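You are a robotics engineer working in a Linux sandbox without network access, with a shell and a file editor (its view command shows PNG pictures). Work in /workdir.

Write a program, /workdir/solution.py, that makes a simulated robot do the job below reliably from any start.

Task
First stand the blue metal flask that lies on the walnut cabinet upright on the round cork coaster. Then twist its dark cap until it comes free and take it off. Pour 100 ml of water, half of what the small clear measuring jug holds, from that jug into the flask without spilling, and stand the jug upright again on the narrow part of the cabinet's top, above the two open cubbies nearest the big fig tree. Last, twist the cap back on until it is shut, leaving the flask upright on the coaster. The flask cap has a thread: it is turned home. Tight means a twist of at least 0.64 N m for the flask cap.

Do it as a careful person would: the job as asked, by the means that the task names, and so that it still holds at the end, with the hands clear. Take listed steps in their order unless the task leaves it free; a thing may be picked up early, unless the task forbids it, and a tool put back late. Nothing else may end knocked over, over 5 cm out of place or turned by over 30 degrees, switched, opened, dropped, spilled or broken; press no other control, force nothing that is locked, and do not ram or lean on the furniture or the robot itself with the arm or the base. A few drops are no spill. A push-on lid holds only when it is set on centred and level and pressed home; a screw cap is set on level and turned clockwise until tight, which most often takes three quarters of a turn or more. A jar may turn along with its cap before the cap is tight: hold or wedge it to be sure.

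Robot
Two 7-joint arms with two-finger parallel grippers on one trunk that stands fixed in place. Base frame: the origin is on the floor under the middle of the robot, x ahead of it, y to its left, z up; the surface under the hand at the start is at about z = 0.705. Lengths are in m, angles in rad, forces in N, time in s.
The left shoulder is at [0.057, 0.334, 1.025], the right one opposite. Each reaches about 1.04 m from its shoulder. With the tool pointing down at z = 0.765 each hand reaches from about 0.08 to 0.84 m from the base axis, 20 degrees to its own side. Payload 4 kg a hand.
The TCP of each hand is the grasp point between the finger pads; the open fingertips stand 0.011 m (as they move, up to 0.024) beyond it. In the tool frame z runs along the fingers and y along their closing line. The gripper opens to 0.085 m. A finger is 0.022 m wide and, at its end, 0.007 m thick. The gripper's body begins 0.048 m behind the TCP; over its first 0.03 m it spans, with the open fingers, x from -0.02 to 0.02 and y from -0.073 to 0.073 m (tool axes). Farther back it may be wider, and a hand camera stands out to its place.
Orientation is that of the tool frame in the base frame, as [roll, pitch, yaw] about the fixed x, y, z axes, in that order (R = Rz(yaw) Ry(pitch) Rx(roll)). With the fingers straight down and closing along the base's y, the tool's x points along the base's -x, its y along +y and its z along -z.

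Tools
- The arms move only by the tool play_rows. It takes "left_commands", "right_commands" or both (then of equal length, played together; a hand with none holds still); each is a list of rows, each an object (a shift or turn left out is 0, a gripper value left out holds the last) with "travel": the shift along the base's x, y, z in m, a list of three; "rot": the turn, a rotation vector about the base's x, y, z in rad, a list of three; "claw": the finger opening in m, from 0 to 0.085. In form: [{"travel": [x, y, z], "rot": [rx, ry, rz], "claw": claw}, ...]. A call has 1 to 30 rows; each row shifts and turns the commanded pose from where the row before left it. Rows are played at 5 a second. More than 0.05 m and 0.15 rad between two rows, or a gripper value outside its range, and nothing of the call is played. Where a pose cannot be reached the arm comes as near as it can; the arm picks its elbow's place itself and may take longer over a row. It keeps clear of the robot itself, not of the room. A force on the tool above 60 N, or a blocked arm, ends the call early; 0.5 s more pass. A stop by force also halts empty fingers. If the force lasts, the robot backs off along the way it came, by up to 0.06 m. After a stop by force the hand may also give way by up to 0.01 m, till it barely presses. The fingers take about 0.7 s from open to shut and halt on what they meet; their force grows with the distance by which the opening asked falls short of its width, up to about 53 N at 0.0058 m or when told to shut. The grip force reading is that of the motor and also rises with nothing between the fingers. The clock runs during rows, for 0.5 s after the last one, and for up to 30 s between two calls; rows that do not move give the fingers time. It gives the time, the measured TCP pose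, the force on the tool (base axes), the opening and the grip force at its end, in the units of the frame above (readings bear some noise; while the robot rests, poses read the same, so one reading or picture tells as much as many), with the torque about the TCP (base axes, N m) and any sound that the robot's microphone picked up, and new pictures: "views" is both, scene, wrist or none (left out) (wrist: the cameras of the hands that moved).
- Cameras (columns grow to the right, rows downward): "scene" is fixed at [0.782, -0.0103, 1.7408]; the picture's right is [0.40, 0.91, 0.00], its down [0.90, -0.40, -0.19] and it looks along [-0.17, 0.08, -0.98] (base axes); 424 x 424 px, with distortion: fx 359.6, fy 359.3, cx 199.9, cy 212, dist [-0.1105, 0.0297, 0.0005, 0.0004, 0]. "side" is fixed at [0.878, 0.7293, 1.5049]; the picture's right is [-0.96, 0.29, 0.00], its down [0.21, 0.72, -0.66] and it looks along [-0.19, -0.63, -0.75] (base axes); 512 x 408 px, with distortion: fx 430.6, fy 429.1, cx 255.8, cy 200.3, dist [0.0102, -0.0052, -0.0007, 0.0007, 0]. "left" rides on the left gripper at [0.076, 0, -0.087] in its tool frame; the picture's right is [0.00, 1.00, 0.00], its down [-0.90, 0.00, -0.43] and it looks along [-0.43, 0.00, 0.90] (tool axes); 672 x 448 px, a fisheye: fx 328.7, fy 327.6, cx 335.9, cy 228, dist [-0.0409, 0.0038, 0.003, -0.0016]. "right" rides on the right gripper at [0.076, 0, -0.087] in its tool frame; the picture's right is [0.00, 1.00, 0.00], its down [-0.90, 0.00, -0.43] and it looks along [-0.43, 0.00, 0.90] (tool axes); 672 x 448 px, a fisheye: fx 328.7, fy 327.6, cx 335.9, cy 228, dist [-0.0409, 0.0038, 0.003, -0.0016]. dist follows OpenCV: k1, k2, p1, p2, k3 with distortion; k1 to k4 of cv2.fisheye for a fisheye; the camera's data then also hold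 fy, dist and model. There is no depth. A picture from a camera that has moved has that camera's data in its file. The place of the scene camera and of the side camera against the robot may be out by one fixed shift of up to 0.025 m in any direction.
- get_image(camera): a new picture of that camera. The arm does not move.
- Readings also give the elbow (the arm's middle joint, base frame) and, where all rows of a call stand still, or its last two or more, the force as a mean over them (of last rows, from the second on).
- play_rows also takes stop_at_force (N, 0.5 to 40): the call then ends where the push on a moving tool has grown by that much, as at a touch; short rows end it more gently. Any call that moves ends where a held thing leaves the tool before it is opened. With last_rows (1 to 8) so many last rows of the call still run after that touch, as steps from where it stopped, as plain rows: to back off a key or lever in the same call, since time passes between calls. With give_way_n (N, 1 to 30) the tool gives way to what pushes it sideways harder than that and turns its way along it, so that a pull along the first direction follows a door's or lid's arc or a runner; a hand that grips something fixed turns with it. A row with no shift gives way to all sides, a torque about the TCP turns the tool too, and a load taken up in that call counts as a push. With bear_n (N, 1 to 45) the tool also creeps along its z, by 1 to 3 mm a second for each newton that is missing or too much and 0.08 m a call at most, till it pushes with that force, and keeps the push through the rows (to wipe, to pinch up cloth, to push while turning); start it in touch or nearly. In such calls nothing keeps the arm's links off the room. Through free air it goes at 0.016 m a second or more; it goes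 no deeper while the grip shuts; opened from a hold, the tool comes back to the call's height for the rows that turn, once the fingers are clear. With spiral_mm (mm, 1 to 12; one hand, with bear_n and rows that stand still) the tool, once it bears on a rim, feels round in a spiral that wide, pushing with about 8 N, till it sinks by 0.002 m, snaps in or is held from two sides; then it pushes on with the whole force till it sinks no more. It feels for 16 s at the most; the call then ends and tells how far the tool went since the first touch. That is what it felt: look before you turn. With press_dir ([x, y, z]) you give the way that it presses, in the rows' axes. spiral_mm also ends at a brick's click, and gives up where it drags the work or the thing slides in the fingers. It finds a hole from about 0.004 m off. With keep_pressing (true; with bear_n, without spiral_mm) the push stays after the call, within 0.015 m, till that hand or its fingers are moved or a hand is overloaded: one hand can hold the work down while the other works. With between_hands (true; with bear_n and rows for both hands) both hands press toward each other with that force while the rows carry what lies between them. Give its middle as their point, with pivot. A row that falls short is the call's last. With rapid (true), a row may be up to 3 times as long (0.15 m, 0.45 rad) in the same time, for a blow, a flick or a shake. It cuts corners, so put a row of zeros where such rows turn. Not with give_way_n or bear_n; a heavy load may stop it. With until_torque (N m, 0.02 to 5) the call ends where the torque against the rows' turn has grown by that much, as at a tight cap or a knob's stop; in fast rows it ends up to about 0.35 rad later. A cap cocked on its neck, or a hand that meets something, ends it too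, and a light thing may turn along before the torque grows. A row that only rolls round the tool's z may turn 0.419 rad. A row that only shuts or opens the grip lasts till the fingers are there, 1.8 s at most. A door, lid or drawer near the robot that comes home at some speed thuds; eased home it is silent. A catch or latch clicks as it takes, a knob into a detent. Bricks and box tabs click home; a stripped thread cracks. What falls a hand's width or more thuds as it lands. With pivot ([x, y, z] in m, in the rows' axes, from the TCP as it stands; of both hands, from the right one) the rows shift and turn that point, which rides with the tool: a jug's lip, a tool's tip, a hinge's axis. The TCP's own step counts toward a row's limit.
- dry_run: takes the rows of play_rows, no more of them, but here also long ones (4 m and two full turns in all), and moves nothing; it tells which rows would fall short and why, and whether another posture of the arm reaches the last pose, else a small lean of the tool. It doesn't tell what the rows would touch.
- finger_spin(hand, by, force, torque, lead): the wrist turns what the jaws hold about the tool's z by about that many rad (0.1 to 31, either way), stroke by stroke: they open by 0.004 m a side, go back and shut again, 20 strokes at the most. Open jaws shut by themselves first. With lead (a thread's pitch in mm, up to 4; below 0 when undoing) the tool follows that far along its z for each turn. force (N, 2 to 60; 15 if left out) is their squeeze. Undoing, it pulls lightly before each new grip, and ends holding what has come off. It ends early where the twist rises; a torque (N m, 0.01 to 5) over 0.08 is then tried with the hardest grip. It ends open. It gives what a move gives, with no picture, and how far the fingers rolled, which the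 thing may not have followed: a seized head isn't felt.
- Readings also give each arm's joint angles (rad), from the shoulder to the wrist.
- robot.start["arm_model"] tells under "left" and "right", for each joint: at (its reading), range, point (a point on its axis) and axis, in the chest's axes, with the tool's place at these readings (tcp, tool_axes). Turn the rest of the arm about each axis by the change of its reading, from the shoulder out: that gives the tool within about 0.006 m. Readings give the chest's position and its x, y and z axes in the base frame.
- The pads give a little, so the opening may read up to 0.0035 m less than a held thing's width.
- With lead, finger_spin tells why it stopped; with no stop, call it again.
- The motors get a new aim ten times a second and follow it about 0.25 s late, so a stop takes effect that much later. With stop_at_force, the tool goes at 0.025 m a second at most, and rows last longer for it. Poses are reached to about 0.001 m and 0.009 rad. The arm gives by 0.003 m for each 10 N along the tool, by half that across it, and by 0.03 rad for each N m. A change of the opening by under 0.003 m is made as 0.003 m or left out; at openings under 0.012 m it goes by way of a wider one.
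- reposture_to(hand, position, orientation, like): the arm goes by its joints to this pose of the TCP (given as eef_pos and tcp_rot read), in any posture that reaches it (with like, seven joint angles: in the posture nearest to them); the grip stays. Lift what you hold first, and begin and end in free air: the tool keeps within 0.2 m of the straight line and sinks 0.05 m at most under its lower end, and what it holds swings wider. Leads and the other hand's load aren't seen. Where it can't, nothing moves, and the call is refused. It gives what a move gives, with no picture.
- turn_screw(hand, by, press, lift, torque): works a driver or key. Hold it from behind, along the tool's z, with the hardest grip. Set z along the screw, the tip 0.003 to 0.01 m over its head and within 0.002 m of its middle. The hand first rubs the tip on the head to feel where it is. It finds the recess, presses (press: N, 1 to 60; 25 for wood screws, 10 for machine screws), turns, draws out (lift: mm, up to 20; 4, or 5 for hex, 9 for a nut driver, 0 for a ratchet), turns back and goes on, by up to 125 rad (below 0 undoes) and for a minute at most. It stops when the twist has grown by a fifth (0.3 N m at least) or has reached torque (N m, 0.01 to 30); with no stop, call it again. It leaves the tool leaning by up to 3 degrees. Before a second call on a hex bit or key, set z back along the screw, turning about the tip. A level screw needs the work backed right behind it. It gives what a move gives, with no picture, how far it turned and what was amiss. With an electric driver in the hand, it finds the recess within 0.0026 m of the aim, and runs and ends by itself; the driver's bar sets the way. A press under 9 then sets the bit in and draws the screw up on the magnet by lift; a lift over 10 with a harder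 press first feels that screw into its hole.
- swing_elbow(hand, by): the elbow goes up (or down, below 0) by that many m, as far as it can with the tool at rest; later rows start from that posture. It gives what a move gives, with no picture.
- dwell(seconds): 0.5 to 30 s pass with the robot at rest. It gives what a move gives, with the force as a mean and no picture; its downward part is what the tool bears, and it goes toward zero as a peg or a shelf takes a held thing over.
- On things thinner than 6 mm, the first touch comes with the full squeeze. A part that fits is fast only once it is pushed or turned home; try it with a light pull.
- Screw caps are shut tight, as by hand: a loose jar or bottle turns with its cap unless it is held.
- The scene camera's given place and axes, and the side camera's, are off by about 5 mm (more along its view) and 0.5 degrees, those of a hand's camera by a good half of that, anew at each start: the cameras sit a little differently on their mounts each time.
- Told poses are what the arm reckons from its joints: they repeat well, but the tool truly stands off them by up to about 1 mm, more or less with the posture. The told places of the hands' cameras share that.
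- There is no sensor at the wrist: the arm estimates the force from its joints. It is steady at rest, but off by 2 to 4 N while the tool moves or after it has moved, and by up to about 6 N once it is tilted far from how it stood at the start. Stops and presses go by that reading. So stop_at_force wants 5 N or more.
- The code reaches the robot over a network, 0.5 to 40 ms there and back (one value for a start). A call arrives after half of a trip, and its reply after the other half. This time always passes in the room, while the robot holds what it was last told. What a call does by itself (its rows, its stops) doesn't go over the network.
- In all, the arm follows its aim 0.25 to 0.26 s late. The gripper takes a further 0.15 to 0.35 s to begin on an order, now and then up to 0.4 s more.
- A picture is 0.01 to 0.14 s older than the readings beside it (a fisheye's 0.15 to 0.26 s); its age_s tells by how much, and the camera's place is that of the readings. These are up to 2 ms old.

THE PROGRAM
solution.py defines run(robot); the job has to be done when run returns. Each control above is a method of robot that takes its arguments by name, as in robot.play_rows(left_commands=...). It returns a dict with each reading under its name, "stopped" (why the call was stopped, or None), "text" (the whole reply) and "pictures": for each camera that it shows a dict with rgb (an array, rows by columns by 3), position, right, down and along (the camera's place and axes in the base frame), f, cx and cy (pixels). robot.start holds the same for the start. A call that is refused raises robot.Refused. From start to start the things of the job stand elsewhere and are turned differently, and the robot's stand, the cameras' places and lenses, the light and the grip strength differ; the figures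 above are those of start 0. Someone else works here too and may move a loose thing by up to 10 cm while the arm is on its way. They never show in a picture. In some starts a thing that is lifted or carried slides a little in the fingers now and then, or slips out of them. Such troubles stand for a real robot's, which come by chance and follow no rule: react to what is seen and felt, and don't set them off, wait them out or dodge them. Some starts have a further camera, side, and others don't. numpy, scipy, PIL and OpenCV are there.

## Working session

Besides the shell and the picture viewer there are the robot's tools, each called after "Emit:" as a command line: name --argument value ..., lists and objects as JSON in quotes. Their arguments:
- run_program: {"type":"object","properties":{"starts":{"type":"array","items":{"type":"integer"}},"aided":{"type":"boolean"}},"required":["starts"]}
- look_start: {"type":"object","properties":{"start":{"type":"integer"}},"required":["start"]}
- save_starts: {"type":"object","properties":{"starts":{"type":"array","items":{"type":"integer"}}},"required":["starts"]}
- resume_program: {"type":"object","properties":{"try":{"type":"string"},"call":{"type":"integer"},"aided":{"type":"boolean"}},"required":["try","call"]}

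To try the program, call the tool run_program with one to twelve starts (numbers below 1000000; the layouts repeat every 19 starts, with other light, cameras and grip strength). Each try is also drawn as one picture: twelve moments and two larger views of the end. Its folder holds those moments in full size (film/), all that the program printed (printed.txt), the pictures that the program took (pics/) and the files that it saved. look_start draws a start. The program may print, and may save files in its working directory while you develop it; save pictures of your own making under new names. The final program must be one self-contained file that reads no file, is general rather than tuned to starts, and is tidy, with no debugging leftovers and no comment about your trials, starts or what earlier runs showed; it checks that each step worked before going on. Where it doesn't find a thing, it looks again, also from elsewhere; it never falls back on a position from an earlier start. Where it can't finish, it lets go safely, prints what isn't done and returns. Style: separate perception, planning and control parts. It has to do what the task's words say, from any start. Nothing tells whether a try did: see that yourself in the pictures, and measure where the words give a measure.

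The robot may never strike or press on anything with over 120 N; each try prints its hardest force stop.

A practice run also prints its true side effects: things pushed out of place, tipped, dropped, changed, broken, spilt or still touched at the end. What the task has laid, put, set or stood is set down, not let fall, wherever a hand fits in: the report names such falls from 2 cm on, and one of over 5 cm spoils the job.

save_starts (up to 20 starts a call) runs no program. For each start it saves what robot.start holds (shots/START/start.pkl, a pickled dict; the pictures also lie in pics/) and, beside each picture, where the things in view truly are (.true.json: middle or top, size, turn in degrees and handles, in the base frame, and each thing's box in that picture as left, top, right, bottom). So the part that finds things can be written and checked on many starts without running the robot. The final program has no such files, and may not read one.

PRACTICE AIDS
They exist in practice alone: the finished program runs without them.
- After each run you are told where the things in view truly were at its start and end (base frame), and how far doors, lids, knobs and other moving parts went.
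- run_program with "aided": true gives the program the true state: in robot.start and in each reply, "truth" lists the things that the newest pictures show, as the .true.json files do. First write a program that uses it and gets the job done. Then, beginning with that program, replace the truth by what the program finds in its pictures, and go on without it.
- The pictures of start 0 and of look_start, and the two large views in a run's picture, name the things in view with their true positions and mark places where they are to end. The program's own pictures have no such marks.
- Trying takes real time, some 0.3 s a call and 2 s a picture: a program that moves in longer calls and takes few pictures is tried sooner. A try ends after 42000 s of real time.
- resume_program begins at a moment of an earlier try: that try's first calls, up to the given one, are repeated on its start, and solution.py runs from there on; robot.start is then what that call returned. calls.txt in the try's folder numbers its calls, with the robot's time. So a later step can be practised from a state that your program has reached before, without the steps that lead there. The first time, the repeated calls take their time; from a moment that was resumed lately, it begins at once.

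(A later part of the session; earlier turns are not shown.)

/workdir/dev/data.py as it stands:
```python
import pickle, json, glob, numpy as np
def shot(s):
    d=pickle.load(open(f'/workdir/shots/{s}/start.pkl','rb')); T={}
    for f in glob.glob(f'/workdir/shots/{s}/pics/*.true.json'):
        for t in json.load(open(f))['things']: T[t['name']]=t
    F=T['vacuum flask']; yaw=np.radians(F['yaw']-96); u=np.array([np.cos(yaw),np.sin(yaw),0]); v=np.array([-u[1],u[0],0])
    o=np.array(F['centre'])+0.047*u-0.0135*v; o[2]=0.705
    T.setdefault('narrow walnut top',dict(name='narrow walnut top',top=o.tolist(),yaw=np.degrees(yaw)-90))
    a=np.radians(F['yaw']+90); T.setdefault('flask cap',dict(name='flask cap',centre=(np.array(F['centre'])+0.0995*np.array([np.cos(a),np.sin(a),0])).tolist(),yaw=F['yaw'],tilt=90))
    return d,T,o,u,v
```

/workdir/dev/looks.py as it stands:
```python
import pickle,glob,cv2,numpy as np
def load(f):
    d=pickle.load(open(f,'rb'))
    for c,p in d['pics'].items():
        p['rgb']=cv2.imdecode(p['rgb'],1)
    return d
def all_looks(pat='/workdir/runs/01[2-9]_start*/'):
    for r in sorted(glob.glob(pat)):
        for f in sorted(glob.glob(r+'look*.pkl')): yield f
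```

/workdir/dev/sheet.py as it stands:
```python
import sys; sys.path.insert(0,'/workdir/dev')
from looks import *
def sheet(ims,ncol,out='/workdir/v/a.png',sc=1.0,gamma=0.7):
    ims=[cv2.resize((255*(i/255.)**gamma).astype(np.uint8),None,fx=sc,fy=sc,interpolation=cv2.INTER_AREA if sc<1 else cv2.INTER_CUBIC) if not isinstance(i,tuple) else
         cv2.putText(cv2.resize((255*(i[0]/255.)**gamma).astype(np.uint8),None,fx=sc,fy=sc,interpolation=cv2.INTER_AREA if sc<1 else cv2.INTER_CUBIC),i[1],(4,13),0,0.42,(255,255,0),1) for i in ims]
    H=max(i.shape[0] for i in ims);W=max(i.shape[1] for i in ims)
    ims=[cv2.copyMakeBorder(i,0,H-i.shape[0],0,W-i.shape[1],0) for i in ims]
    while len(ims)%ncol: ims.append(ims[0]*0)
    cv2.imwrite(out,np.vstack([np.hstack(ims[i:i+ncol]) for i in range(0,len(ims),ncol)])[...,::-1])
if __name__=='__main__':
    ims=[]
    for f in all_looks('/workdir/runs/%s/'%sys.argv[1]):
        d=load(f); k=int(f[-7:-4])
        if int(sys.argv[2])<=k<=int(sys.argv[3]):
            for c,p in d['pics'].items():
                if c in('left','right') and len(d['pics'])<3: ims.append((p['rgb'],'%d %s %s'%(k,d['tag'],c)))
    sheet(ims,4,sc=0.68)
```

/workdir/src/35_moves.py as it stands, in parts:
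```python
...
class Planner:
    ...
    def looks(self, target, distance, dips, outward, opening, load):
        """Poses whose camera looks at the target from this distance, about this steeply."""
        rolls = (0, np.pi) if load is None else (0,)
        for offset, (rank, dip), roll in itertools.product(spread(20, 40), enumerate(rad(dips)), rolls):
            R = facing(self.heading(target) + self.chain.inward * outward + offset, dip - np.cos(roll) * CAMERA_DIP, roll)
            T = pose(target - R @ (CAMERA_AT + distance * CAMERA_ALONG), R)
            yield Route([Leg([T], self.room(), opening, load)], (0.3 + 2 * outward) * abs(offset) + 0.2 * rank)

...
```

View /workdir/v/a.png

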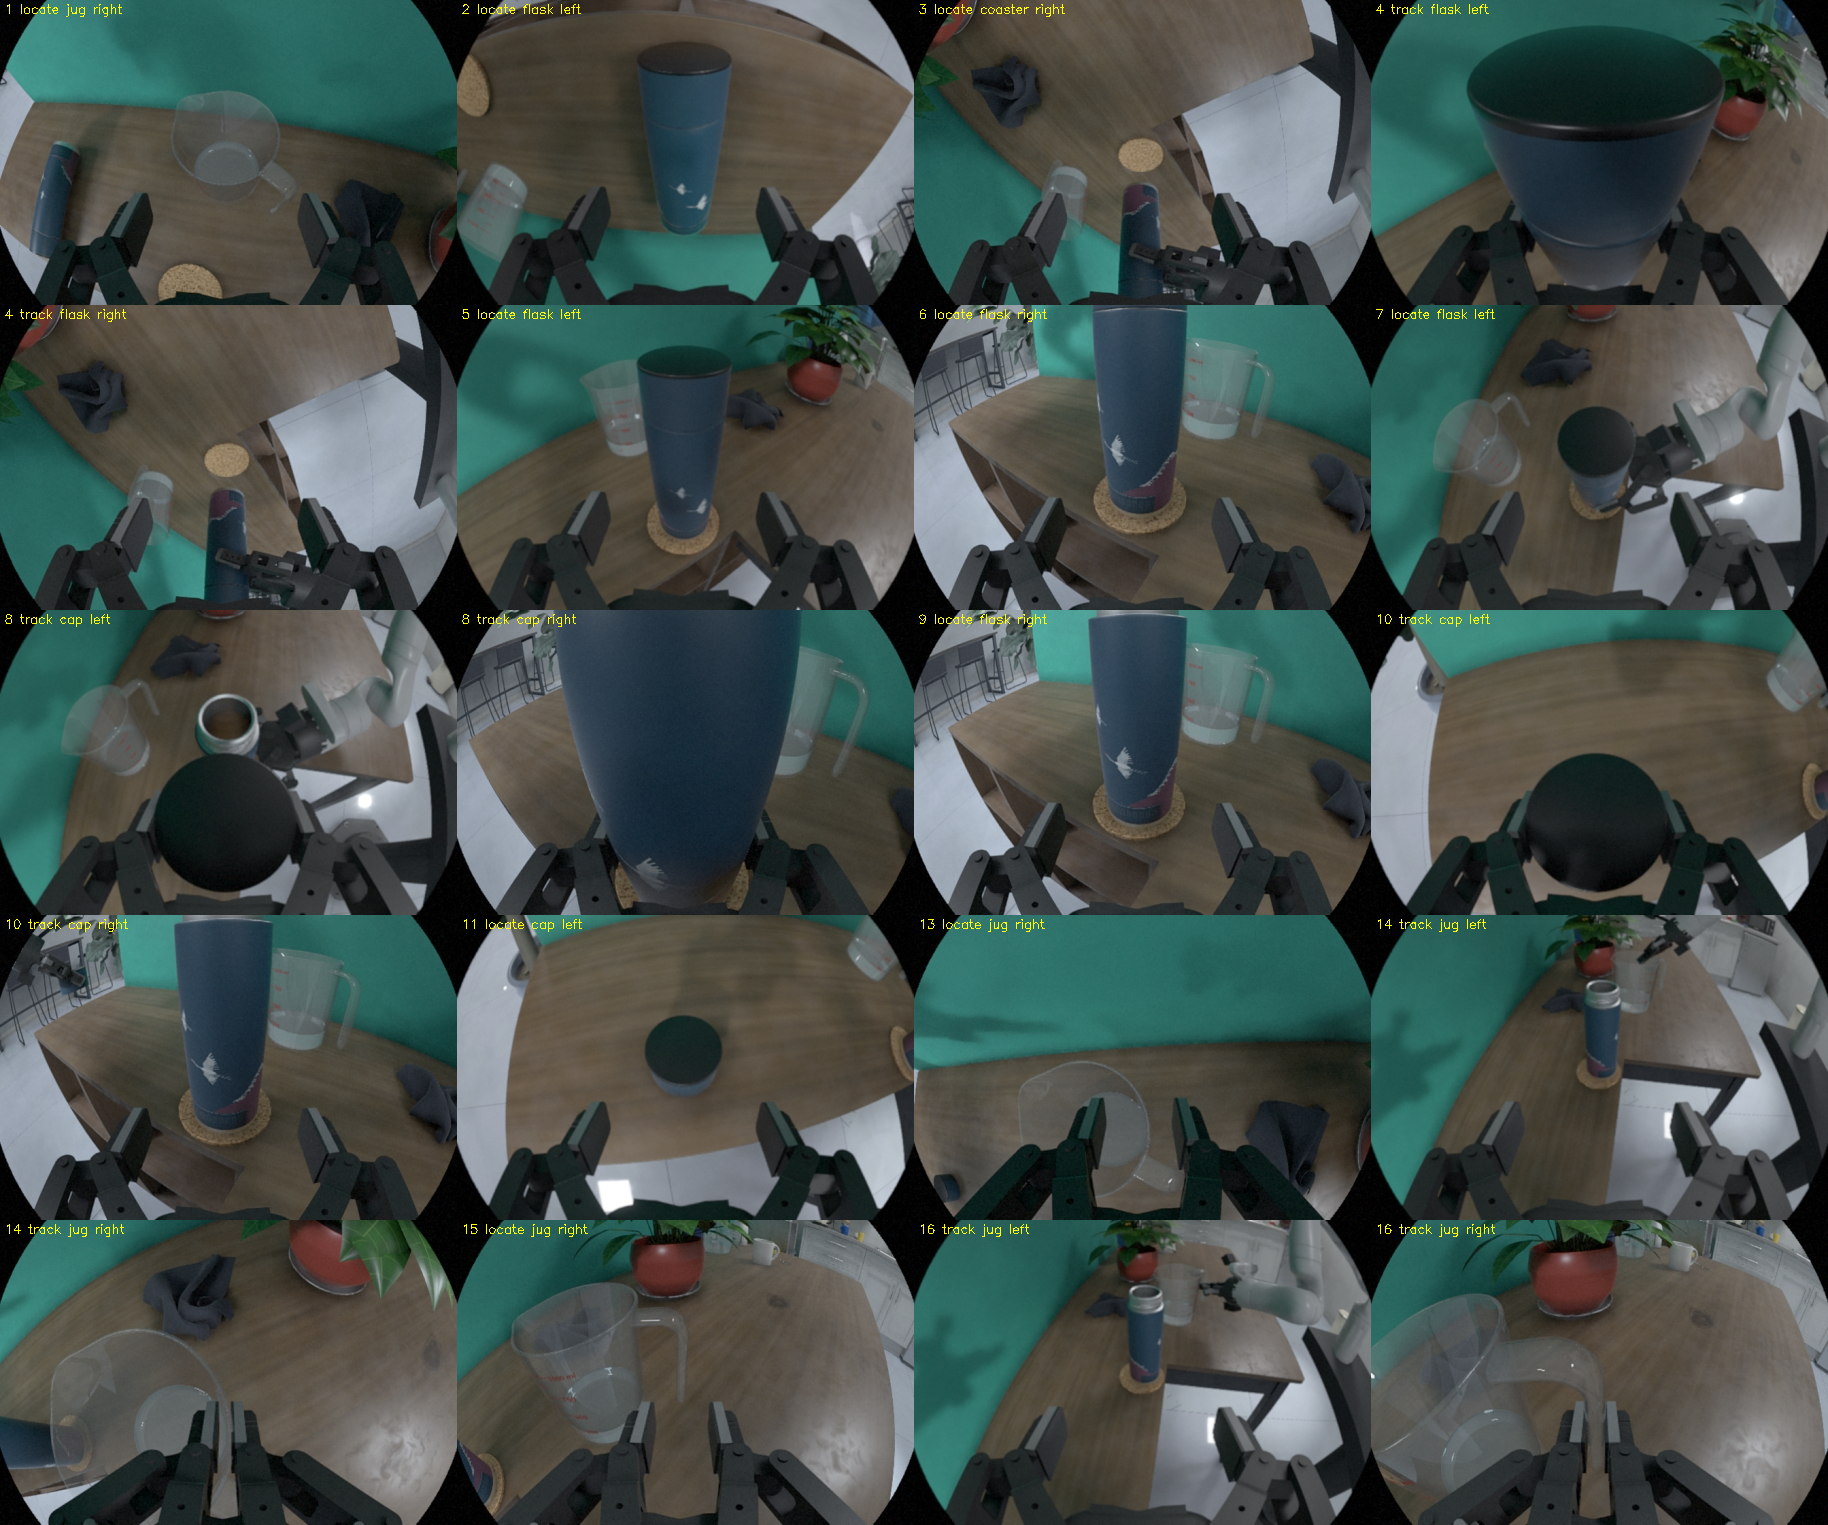

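```bash
cd /workdir
cat > dev/starts.py <<'E'
import sys,glob,pickle; sys.path.insert(0,'/workdir/dev')
import numpy as np
from data import shot
from looks import load
from scipy.spatial.transform import Rotation
def tool(d,h):
    T=np.eye(4); T[:3,3]=d[h+'_eef_pos']; T[:3,:3]=Rotation.from_euler('xyz',d[h+'_tcp_rot']).as_matrix(); return T
def shots(): return sorted(int(f.split('/')[-1]) for f in glob.glob('/workdir/shots/*'))
E
python3 - <<'E'
import sys; sys.path.insert(0,'dev')
from starts import *
np.set_printoptions(precision=4,suppress=True,linewidth=200)
for s in shots():
    d=shot(s)[0]
    for h in('left','right'):
        p=d['pictures'][h]; T=tool(d,h)
        print(s,h[0],(np.array(p['position'])-T[:3,3])@T[:3,:3],np.array(p['along'])@T[:3,:3],np.array(p['right'])@T[:3,:3],p['f'],p['fy'],p['cx'],p['cy'],p['rgb'].shape,d[h+'_opening'])
E
```

```text
0 l [ 0.0753  0.0006 -0.0857] [-0.429   0.001   0.9033] [ 0.0004  1.     -0.0009] 328.7 327.6 335.9 228.0 (448, 672, 3) 0.0853
0 r [ 0.0756 -0.0004 -0.0871] [-0.4295 -0.0004  0.9031] [0.0002 1.     0.0005] 328.7 327.6 335.9 228.0 (448, 672, 3) 0.0853
1 l [ 0.0772 -0.     -0.0862] [-0.4297  0.002   0.903 ] [-0.0004  1.     -0.0024] 328.7 327.6 335.9 228.0 (448, 672, 3) 0.0853
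1 r [ 0.0764  0.0007 -0.087 ] [-0.4297  0.0019  0.903 ] [ 0.0004  1.     -0.002 ] 328.7 327.6 335.9 228.0 (448, 672, 3) 0.0853
2 l [ 0.0775  0.0006 -0.0858] [-0.4298 -0.0003  0.9029] [-0.0001  1.      0.0003] 328.7 327.6 335.9 228.0 (448, 672, 3) 0.0853
2 r [ 0.0763  0.0008 -0.0863] [-0.4303  0.0003  0.9027] [ 0.      1.     -0.0003] 328.7 327.6 335.9 228.0 (448, 672, 3) 0.0853
3 l [ 0.0762 -0.0013 -0.0862] [-0.4315 -0.0011  0.9022] [-0.0011  1.      0.0007] 328.7 327.6 335.9 228.0 (448, 672, 3) 0.0853
3 r [ 0.077  -0.0002 -0.0868] [-0.4301  0.0014  0.9028] [ 0.001  1.    -0.001] 328.7 327.6 335.9 228.0 (448, 672, 3) 0.0853
4 l [ 0.0756 -0.0006 -0.0865] [-0.4305 -0.001   0.9027] [-0.0015  1.      0.0004] 328.7 327.6 335.9 228.0 (448, 672, 3) 0.0852
4 r [ 0.0767 -0.0003 -0.087 ] [-0.4306 -0.0008  0.9026] [-0.0014  1.      0.0001] 328.7 327.6 335.9 228.0 (448, 672, 3) 0.0852
5 l [ 0.0766  0.0014 -0.0856] [-0.4302 -0.0015  0.9027] [-0.0007  1.      0.0014] 328.7 327.6 335.9 228.0 (448, 672, 3) 0.085
5 r [ 0.0753  0.0006 -0.087 ] [-0.43   -0.0003  0.9028] [0.0001 1.     0.0003] 328.7 327.6 335.9 228.0 (448, 672, 3) 0.085
6 l [ 0.0764 -0.001  -0.0863] [-0.4307  0.      0.9025] [-0.0014  1.     -0.0007] 328.7 327.6 335.9 228.0 (448, 672, 3) 0.0852
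6 r [ 0.0775 -0.0004 -0.0871] [-0.4309  0.0009  0.9024] [ 0.0007  1.     -0.0007] 328.7 327.6 335.9 228.0 (448, 672, 3) 0.0852
7 l [ 0.0756 -0.0009 -0.0862] [-0.4309  0.0009  0.9024] [-0.0002  1.     -0.0011] 328.7 327.6 335.9 228.0 (448, 672, 3) 0.0852
7 r [ 0.0771 -0.0009 -0.0869] [-0.4319  0.0002  0.902 ] [-0.0004  1.     -0.0004] 328.7 327.6 335.9 228.0 (448, 672, 3) 0.0852
8 l [ 0.0763  0.0012 -0.086 ] [-0.4303 -0.0001  0.9027] [0.0006 1.     0.0004] 328.7 327.6 335.9 228.0 (448, 672, 3) 0.0851
8 r [ 0.0752  0.0006 -0.087 ] [-0.4299 -0.001   0.903 ] [-0.0004  1.      0.001 ] 328.7 327.6 335.9 228.0 (448, 672, 3) 0.0851
9 l [ 0.0775  0.0001 -0.086 ] [-0.431  -0.0003  0.9024] [-0.0009  1.     -0.0002] 328.7 327.6 335.9 228.0 (448, 672, 3) 0.0853
9 r [ 0.0764  0.0009 -0.0872] [-0.4305 -0.0002  0.9026] [-0.0022  1.     -0.0008] 328.7 327.6 335.9 228.0 (448, 672, 3) 0.0853
10 l [ 0.0771 -0.0007 -0.086 ] [-0.429  -0.002   0.9033] [0.0004 1.     0.0024] 328.7 327.6 335.9 228.0 (448, 672, 3) 0.0851
10 r [ 0.0771  0.0004 -0.0868] [-0.4284 -0.0013  0.9036] [-0.0008  1.      0.0011] 328.7 327.6 335.9 228.0 (448, 672, 3) 0.0851
11 l [ 0.077   0.0009 -0.0865] [-0.4308  0.0001  0.9024] [0.0012 1.     0.0004] 328.7 327.6 335.9 228.0 (448, 672, 3) 0.0853
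11 r [ 0.076   0.0008 -0.0869] [-0.4308  0.0002  0.9024] [0.0011 1.     0.0003] 328.7 327.6 335.9 228.0 (448, 672, 3) 0.0853
12 l [ 0.0758 -0.0008 -0.086 ] [-0.4305 -0.0001  0.9026] [0.0034 1.     0.0017] 328.7 327.6 335.9 228.0 (448, 672, 3) 0.0852
12 r [ 0.0768 -0.0006 -0.087 ] [-0.4296  0.0005  0.903 ] [0.0023 1.     0.0006] 328.7 327.6 335.9 228.0 (448, 672, 3) 0.0852
13 l [ 0.077   0.0014 -0.0859] [-0.4301 -0.0003  0.9028] [0.0036 1.     0.002 ] 328.7 327.6 335.9 228.0 (448, 672, 3) 0.0851
13 r [ 0.0752  0.0006 -0.0872] [-0.4289 -0.0005  0.9034] [0.003 1.    0.002] 328.7 327.6 335.9 228.0 (448, 672, 3) 0.0851
14 l [ 0.0753  0.0007 -0.0859] [-0.4304  0.0005  0.9027] [ 0.      1.     -0.0005] 328.7 327.6 335.9 228.0 (448, 672, 3) 0.0852
14 r [ 0.0757 -0.0008 -0.0868] [-0.4302  0.0015  0.9027] [ 0.0009  1.     -0.0013] 328.7 327.6 335.9 228.0 (448, 672, 3) 0.0852
15 l [ 0.0771  0.0013 -0.0861] [-0.4294  0.0008  0.9032] [ 0.0003  1.     -0.0008] 328.7 327.6 335.9 228.0 (448, 672, 3) 0.0852
15 r [ 0.0754  0.0007 -0.0872] [-0.4307  0.0017  0.9025] [ 0.0014  1.     -0.0012] 328.7 327.6 335.9 228.0 (448, 672, 3) 0.0852
16 l [ 0.0776 -0.0008 -0.086 ] [-0.4313 -0.0006  0.9022] [-0.0002  1.      0.0006] 328.7 327.6 335.9 228.0 (448, 672, 3) 0.0853
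16 r [ 0.0772  0.0006 -0.0872] [-0.4312 -0.0006  0.9023] [0.0009 1.     0.0012] 328.7 327.6 335.9 228.0 (448, 672, 3) 0.0853
17 l [ 0.0758  0.0008 -0.0858] [-0.4305  0.0009  0.9026] [ 0.0011  1.     -0.0004] 328.7 327.6 335.9 228.0 (448, 672, 3) 0.0853
17 r [ 0.0756 -0.0002 -0.0871] [-0.4302  0.0006  0.9027] [ 0.0008  1.     -0.0003] 328.7 327.6 335.9 228.0 (448, 672, 3) 0.0853
18 l [ 0.0755  0.0009 -0.0859] [-0.4301  0.0005  0.9028] [0.0013 1.     0.0001] 328.7 327.6 335.9 228.0 (448, 672, 3) 0.0852
18 r [ 0.0757 -0.0005 -0.087 ] [-0.4309  0.0012  0.9025] [-0.0001  1.     -0.0012] 328.7 327.6 335.9 228.0 (448, 672, 3) 0.0852
19 l [ 0.0762 -0.0008 -0.0863] [-0.4292 -0.002   0.9032] [-0.0011  1.      0.0017] 328.7 327.6 335.9 228.0 (448, 672, 3) 0.0853
19 r [ 0.077  -0.     -0.0873] [-0.4291 -0.0012  0.9033] [-0.0012  1.      0.0008] 328.7 327.6 335.9 228.0 (448, 672, 3) 0.0853
```

Emit:
save_starts --starts '[20,21,22,23,24,25,26,27,28,29,30,31,32,33,34,35,36,37,38,39]'

```text
shots/20: start.pkl, pics/000_scene.true.json, pics/000_right.true.json, pics/000_left.true.json, pics/000_side.true.json
shots/21: start.pkl, pics/000_scene.true.json, pics/000_right.true.json, pics/000_left.true.json, pics/000_side.true.json
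shots/22: start.pkl, pics/000_scene.true.json, pics/000_right.true.json, pics/000_left.true.json, pics/000_side.true.json
shots/23: start.pkl, pics/000_scene.true.json, pics/000_right.true.json, pics/000_left.true.json, pics/000_side.true.json
shots/24: start.pkl, pics/000_scene.true.json, pics/000_right.true.json, pics/000_left.true.json, pics/000_side.true.json
shots/25: start.pkl, pics/000_scene.true.json, pics/000_right.true.json, pics/000_left.true.json, pics/000_side.true.json
shots/26: start.pkl, pics/000_scene.true.json, pics/000_right.true.json, pics/000_left.true.json, pics/000_side.true.json
shots/27: start.pkl, pics/000_scene.true.json, pics/000_right.true.json, pics/000_left.true.json, pics/000_side.true.json
shots/28: start.pkl, pics/000_scene.true.json, pics/000_right.true.json, pics/000_left.true.json, pics/000_side.true.json
shots/29: start.pkl, pics/000_scene.true.json, pics/000_right.true.json, pics/000_left.true.json, pics/000_side.true.json
shots/30: start.pkl, pics/000_scene.true.json, pics/000_right.true.json, pics/000_left.true.json, pics/000_side.true.json
shots/31: start.pkl, pics/000_scene.true.json, pics/000_right.true.json, pics/000_left.true.json, pics/000_side.true.json
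shots/32: start.pkl, pics/000_scene.true.json, pics/000_right.true.json, pics/000_left.true.json, pics/000_side.true.json
shots/33: start.pkl, pics/000_scene.true.json, pics/000_right.true.json, pics/000_left.true.json, pics/000_side.true.json
shots/34: start.pkl, pics/000_scene.true.json, pics/000_right.true.json, pics/000_left.true.json, pics/000_side.true.json
shots/35: start.pkl, pics/000_scene.true.json, pics/000_right.true.json, pics/000_left.true.json, pics/000_side.true.json
shots/36: start.pkl, pics/000_scene.true.json, pics/000_right.true.json, pics/000_left.true.json, pics/000_side.true.json
shots/37: start.pkl, pics/000_scene.true.json, pics/000_right.true.json, pics/000_left.true.json, pics/000_side.true.json
shots/38: start.pkl, pics/000_scene.true.json, pics/000_right.true.json, pics/000_left.true.json, pics/000_side.true.json
shots/39: start.pkl, pics/000_scene.true.json, pics/000_right.true.json, pics/000_left.true.json, pics/000_side.true.json
```

```bash
cd /workdir && python3 - <<'E'
import sys; sys.path.insert(0,'dev')
from looks import *
np.set_printoptions(precision=4,suppress=True,linewidth=200)
for h in ('left','right'):
  for f in all_looks('/workdir/runs/013_start53/'):
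    d=load(f)
    if h in d['pics']:
        p=d['pics'][h]; T=d['arms'][h]['pose']
        print(f[-7:-4],h[0],(np.array(p['position'])-T[:3,3])@T[:3,:3],np.array(p['along'])@T[:3,:3],np.array(p['right'])@T[:3,:3],T[:3,2].round(1),T[:3,0].round(1))
E
```

```text
000 l [ 0.0777  0.0004 -0.0859] [-0.4306  0.0004  0.9026] [ 0.0001  1.     -0.0004] [-0.  0. -1.] [-1. -0. -0.]
002 l [ 0.0778  0.0004 -0.0863] [-0.4306  0.0019  0.9025] [ 0.0007  0.9999 -0.0018] [ 0.3  0.  -0.9] [-0.9 -0.1 -0.3]
004 l [ 0.075   0.0002 -0.0878] [-0.431  -0.0013  0.9023] [-0.0001  1.      0.0014] [ 0.8 -0.6 -0.3] [ 0.3 -0.2  0.9]
005 l [ 0.0751  0.0004 -0.0876] [-0.4307  0.      0.9024] [0.0002 0.9999 0.    ] [ 0.8 -0.6 -0.3] [ 0.3 -0.2  0.9]
007 l [ 0.0751  0.0012 -0.0864] [-0.4315 -0.0009  0.9022] [0.0013 1.0001 0.0018] [ 0.1 -0.7 -0.7] [ 0.1 -0.7  0.7]
008 l [ 0.0754  0.0011 -0.0867] [-0.4307 -0.      0.9025] [0.0005 1.     0.0003] [ 0.1 -0.7 -0.7] [ 0.1 -0.7  0.7]
010 l [ 0.0748 -0.0001 -0.087 ] [-0.4301 -0.0018  0.9027] [0.0003 0.9999 0.0022] [ 0.7 -0.1 -0.7] [ 0.7 -0.1  0.7]
011 l [ 0.075  -0.0004 -0.0873] [-0.4303 -0.002   0.9027] [0.     1.     0.0022] [ 0.7 -0.1 -0.7] [ 0.7 -0.1  0.7]
012 l [ 0.0747  0.0017 -0.0868] [-0.4297  0.0008  0.9029] [ 0.0015  1.     -0.0002] [ 0.1 -0.9 -0.4] [ 0.1 -0.4  0.9]
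014 l [ 0.0757  0.0012 -0.0867] [-0.4311  0.0003  0.9022] [ 0.0005  1.     -0.    ] [ 0.1 -0.9 -0.4] [ 0.1 -0.4  0.9]
016 l [ 0.0757  0.0012 -0.0867] [-0.4312  0.      0.9022] [0.0004 1.0001 0.0003] [ 0.1 -0.9 -0.4] [ 0.1 -0.4  0.9]
017 l [ 0.0753  0.0009 -0.0871] [-0.4314  0.0005  0.9022] [ 0.0002  1.     -0.0003] [ 0.3 -0.9 -0.4] [ 0.1 -0.4  0.9]
018 l [ 0.0753  0.0009 -0.0871] [-0.4315  0.0001  0.9021] [0.0009 0.9999 0.0005] [ 0.3 -0.9 -0.4] [ 0.1 -0.4  0.9]
019 l [ 0.0753  0.0011 -0.0871] [-0.4314 -0.0011  0.9021] [0.0004 1.     0.0014] [ 0.3 -0.9 -0.4] [ 0.1 -0.4  0.9]
020 l [ 0.0753  0.0012 -0.0873] [-0.4307 -0.0003  0.9025] [0.0005 1.     0.0005] [ 0.1 -0.9 -0.4] [ 0.1 -0.4  0.9]
022 l [ 0.0753  0.0013 -0.0873] [-0.4309  0.      0.9025] [0.001  1.0001 0.0004] [ 0.1 -0.9 -0.4] [ 0.1 -0.4  0.9]
023 l [ 0.0751  0.0011 -0.0872] [-0.4304 -0.001   0.9027] [0.0012 1.0001 0.0016] [ 0.2 -0.7 -0.7] [ 0.2 -0.7  0.7]
024 l [ 0.0751  0.001  -0.0869] [-0.4308 -0.0005  0.9025] [0.0011 1.     0.001 ] [ 0.2 -0.7 -0.7] [ 0.2 -0.7  0.7]
026 l [ 0.075   0.0013 -0.0865] [-0.4305 -0.0009  0.9026] [0.0019 0.9999 0.0019] [ 0.1 -0.7 -0.7] [ 0.1 -0.7  0.7]
027 l [ 0.075   0.0013 -0.0864] [-0.4303 -0.0006  0.9027] [0.0019 1.     0.0015] [ 0.1 -0.7 -0.7] [ 0.1 -0.7  0.7]
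000 r [ 0.0763  0.0011 -0.0868] [-0.43    0.0015  0.9029] [ 0.0005  1.     -0.0014] [-0.  0. -1.] [-1. -0. -0.]
001 r [ 0.0765 -0.0008 -0.0867] [-0.4295 -0.0007  0.9031] [-0.0002  0.9999  0.0008] [ 0.8  0.1 -0.6] [0.6 0.1 0.8]
003 r [ 0.0753  0.0001 -0.0868] [-0.4312  0.0012  0.9022] [ 0.0009  1.     -0.001 ] [ 0.1  0.2 -1. ] [-0.5 -0.8 -0.3]
004 r [ 0.0753  0.0001 -0.0868] [-0.4311  0.0013  0.9023] [ 0.0008  1.     -0.0011] [ 0.1  0.2 -1. ] [-0.5 -0.8 -0.3]
006 r [ 0.077  -0.001  -0.0861] [-0.4297  0.0007  0.903 ] [-0.0007  1.     -0.0011] [ 0.9  0.5 -0.2] [0.2 0.1 1. ]
008 r [ 0.0768 -0.0006 -0.0861] [-0.4303 -0.0008  0.9027] [-0.0005  1.0001  0.0007] [ 0.9  0.5 -0.2] [0.2 0.1 1. ]
009 r [ 0.0766 -0.0009 -0.0863] [-0.4297 -0.0009  0.903 ] [-0.0007  1.      0.0007] [ 0.9  0.5 -0.2] [0.2 0.1 1. ]
010 r [ 0.0765 -0.0006 -0.0863] [-0.4296 -0.0027  0.9031] [-0.0002  0.9999  0.0029] [ 0.9  0.5 -0.2] [0.2 0.1 1. ]
012 r [ 0.0766 -0.0006 -0.0864] [-0.4296 -0.0025  0.903 ] [-0.0002  1.      0.0028] [ 0.9  0.5 -0.2] [0.2 0.1 1. ]
013 r [ 0.0766 -0.0006 -0.087 ] [-0.4302 -0.0013  0.9027] [0.0007 1.     0.0018] [ 0.6  0.  -0.8] [ 0.8 -0.1  0.6]
014 r [ 0.0761 -0.001  -0.0872] [-0.4302 -0.0002  0.9027] [0.0002 1.     0.0004] [ 0.6 -0.2 -0.8] [ 0.7 -0.4  0.6]
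015 r [ 0.0764 -0.0006 -0.0875] [-0.4308 -0.0015  0.9025] [0.0005 1.     0.0021] [ 0.5 -0.8 -0.3] [ 0.2 -0.3  0.9]
016 r [ 0.0766 -0.0007 -0.0877] [-0.431  -0.0003  0.9025] [0.0004 1.     0.0005] [ 0.5 -0.8 -0.3] [ 0.2 -0.3  0.9]
018 r [ 0.0769 -0.001  -0.0864] [-0.4319 -0.0014  0.9019] [0.0001 1.     0.0016] [ 0.9  0.2 -0.3] [0.3 0.1 0.9]
019 r [ 0.0773 -0.0006 -0.087 ] [-0.429   0.0001  0.9033] [-0.0008  1.     -0.0005] [ 1.  -0.  -0.2] [0.2 0.8 0.6]
020 r [ 0.0765 -0.0009 -0.0864] [-0.4311 -0.0009  0.9023] [-0.0001  1.      0.001 ] [ 0.9  0.3 -0.3] [0.3 0.1 0.9]
021 r [ 0.0771 -0.0008 -0.0865] [-0.4308 -0.0016  0.9024] [-0.0002  1.      0.0015] [ 0.9  0.3 -0.3] [0.3 0.1 0.9]
022 r [ 0.0771 -0.0008 -0.0865] [-0.4308 -0.0016  0.9024] [-0.0002  1.      0.0015] [ 0.9  0.3 -0.3] [0.3 0.1 0.9]
024 r [ 0.0771 -0.0007 -0.0864] [-0.4307 -0.0016  0.9025] [-0.0002  1.      0.0016] [ 0.9  0.3 -0.3] [0.3 0.1 0.9]
025 r [ 0.0768 -0.0007 -0.086 ] [-0.4299 -0.0013  0.9029] [-0.0009  1.      0.001 ] [ 0.7  0.7 -0.2] [0.2 0.1 1. ]
027 r [ 0.0769 -0.0006 -0.0862] [-0.4302 -0.0003  0.9027] [-0.0007  1.      0.0001] [ 0.7  0.7 -0.2] [0.2 0.1 1. ]
028 r [ 0.0767 -0.0005 -0.086 ] [-0.431  -0.002   0.9024] [-0.0005  1.0001  0.002 ] [ 0.7  0.7 -0.2] [0.2 0.1 1. ]
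```

```bash
cd /workdir && python3 - <<'E'
import sys; sys.path.insert(0,'dev')
from starts import *
from sheet import sheet
import cv2
ims=[shot(s)[0]['pictures'][h]['rgb'][260:448,60:612] for s in range(0,24) for h in(['left','right'][s%2],)]
sheet(ims,3,gamma=0.55,sc=1.1)
E
```

```text
(no output)
```

View /workdir/v/a.png

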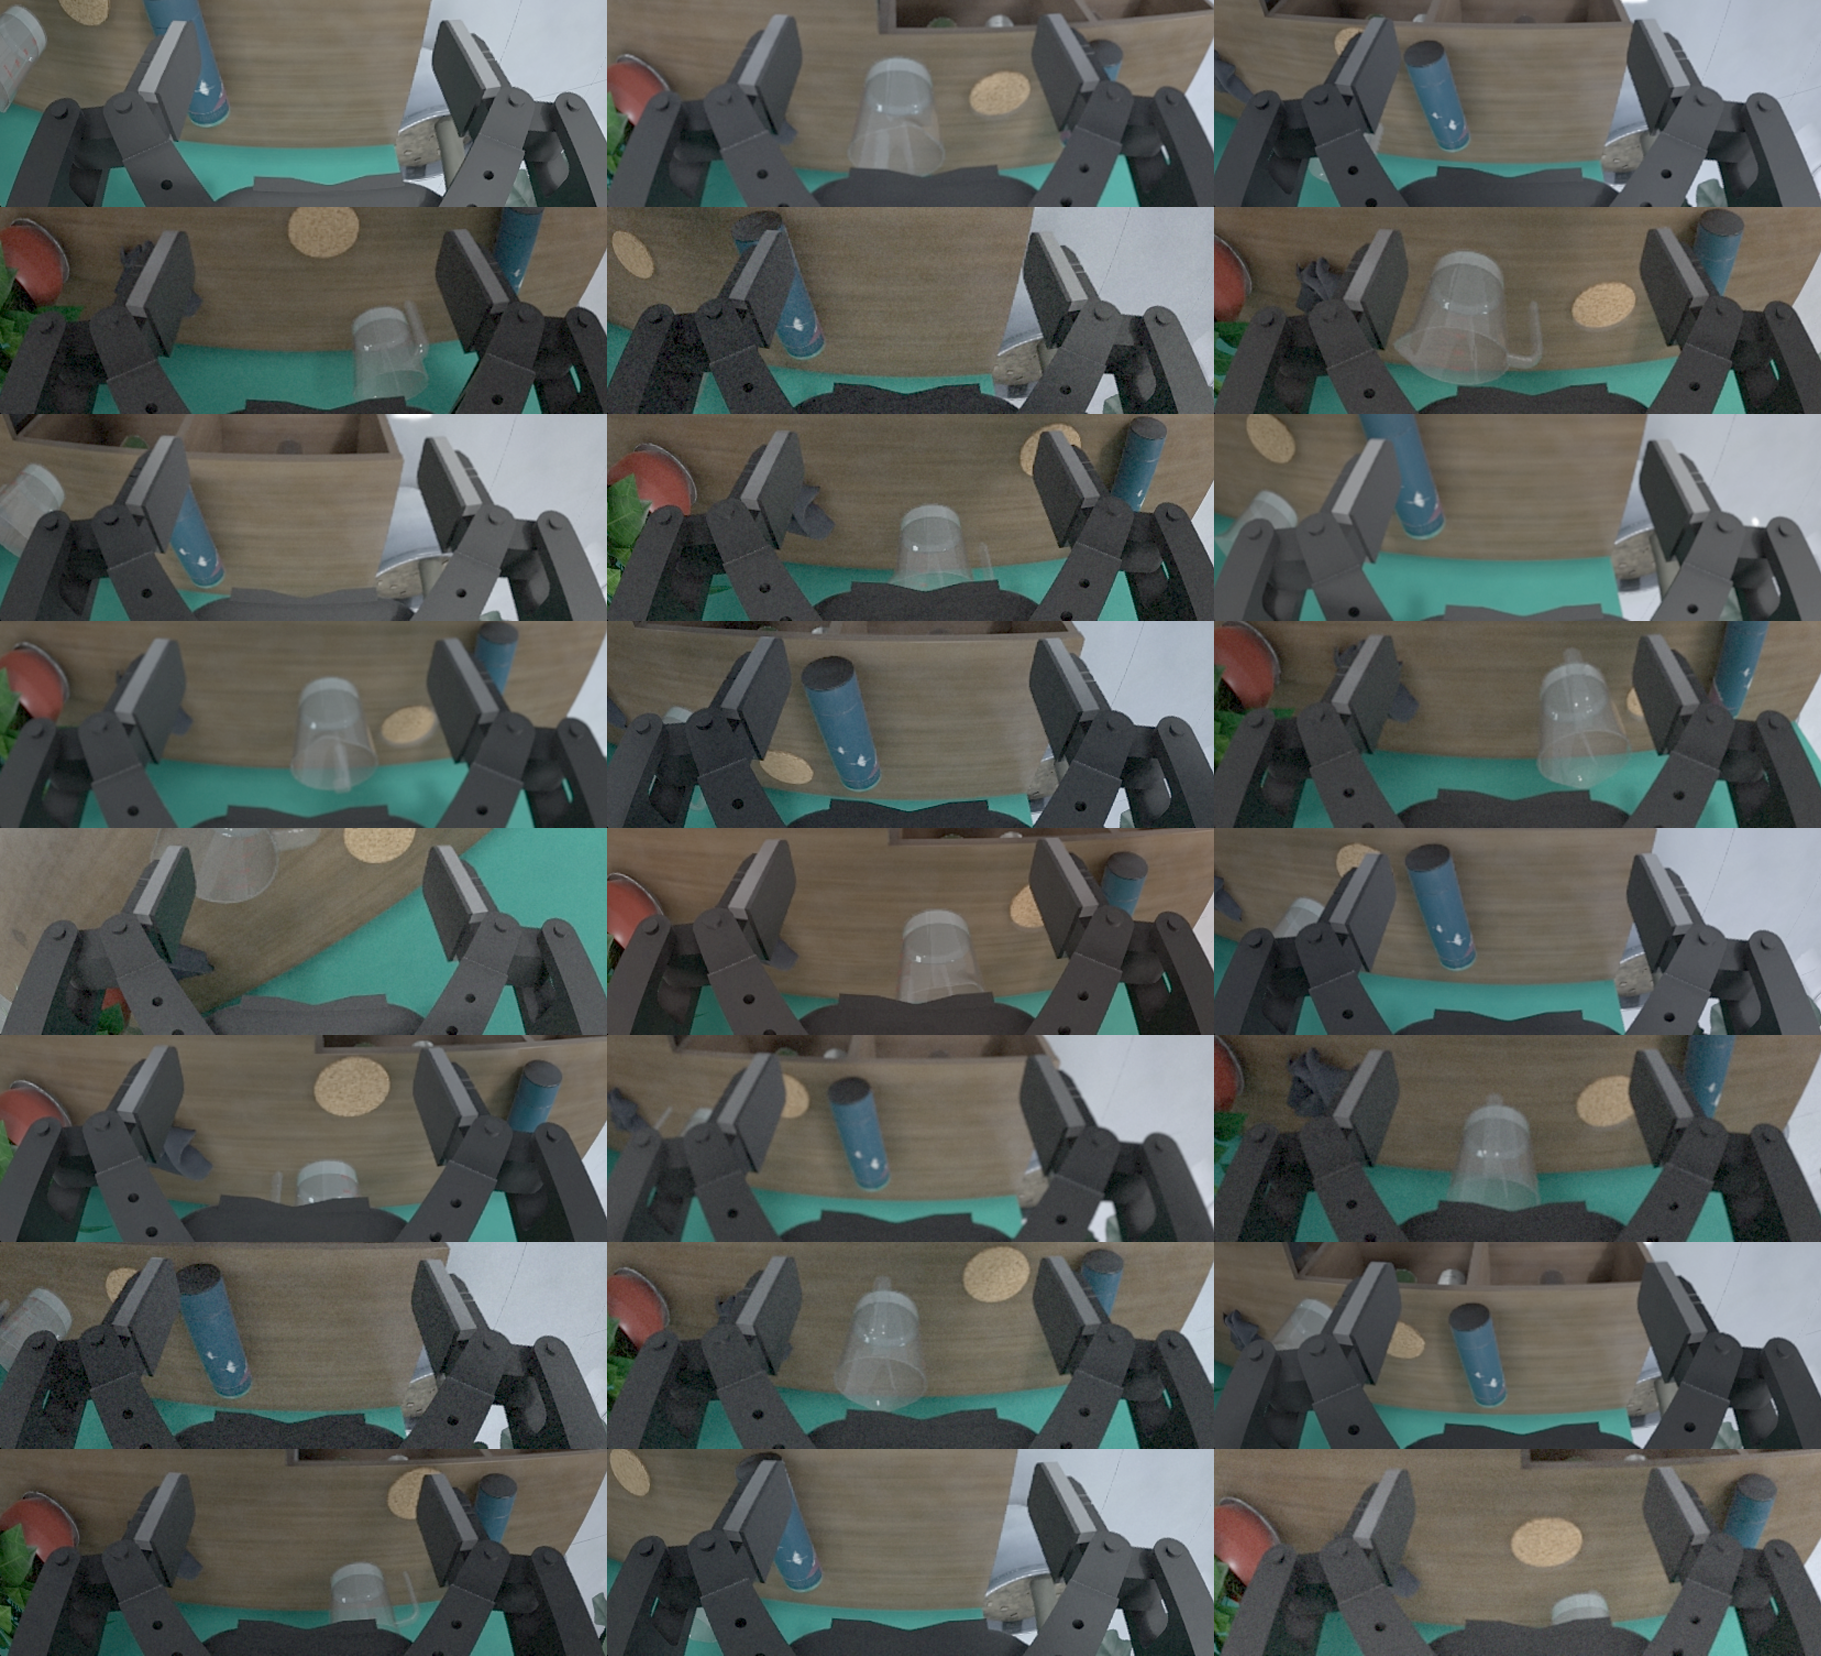

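```bash
cd /workdir && python3 - <<'E'
import sys; sys.path.insert(0,'dev')
from starts import *
import cv2
out=[]
for s,h in ((0,'left'),(12,'left')):
    im=shot(s)[0]['pictures'][h]['rgb']; x0,y0,x1,y1=320,265,630,448; k=5
    im=cv2.resize((255*(im[y0:y1,x0:x1]/255.)**0.55).astype(np.uint8),None,fx=k,fy=k,interpolation=cv2.INTER_CUBIC)[...,::-1].copy()
    for x in range(x0,x1,10):
        for y in range(270,y1,10):
            cv2.circle(im,(int((x-x0+.5)*k),int((y-y0+.5)*k)),1,(0,255,255) if x%50 or y%50 else (0,0,255),-1)
        if x%20==0: cv2.putText(im,str(x),(int((x-x0)*k)-10,12),0,0.4,(0,255,255))
    for y in range(270,y1,10): cv2.putText(im,str(y),(0,int((y-y0+.5)*k)+4),0,0.4,(0,255,255))
    out.append(im)
cv2.imwrite('v/a.png',out[0])
E
```

```text
(no output)
```

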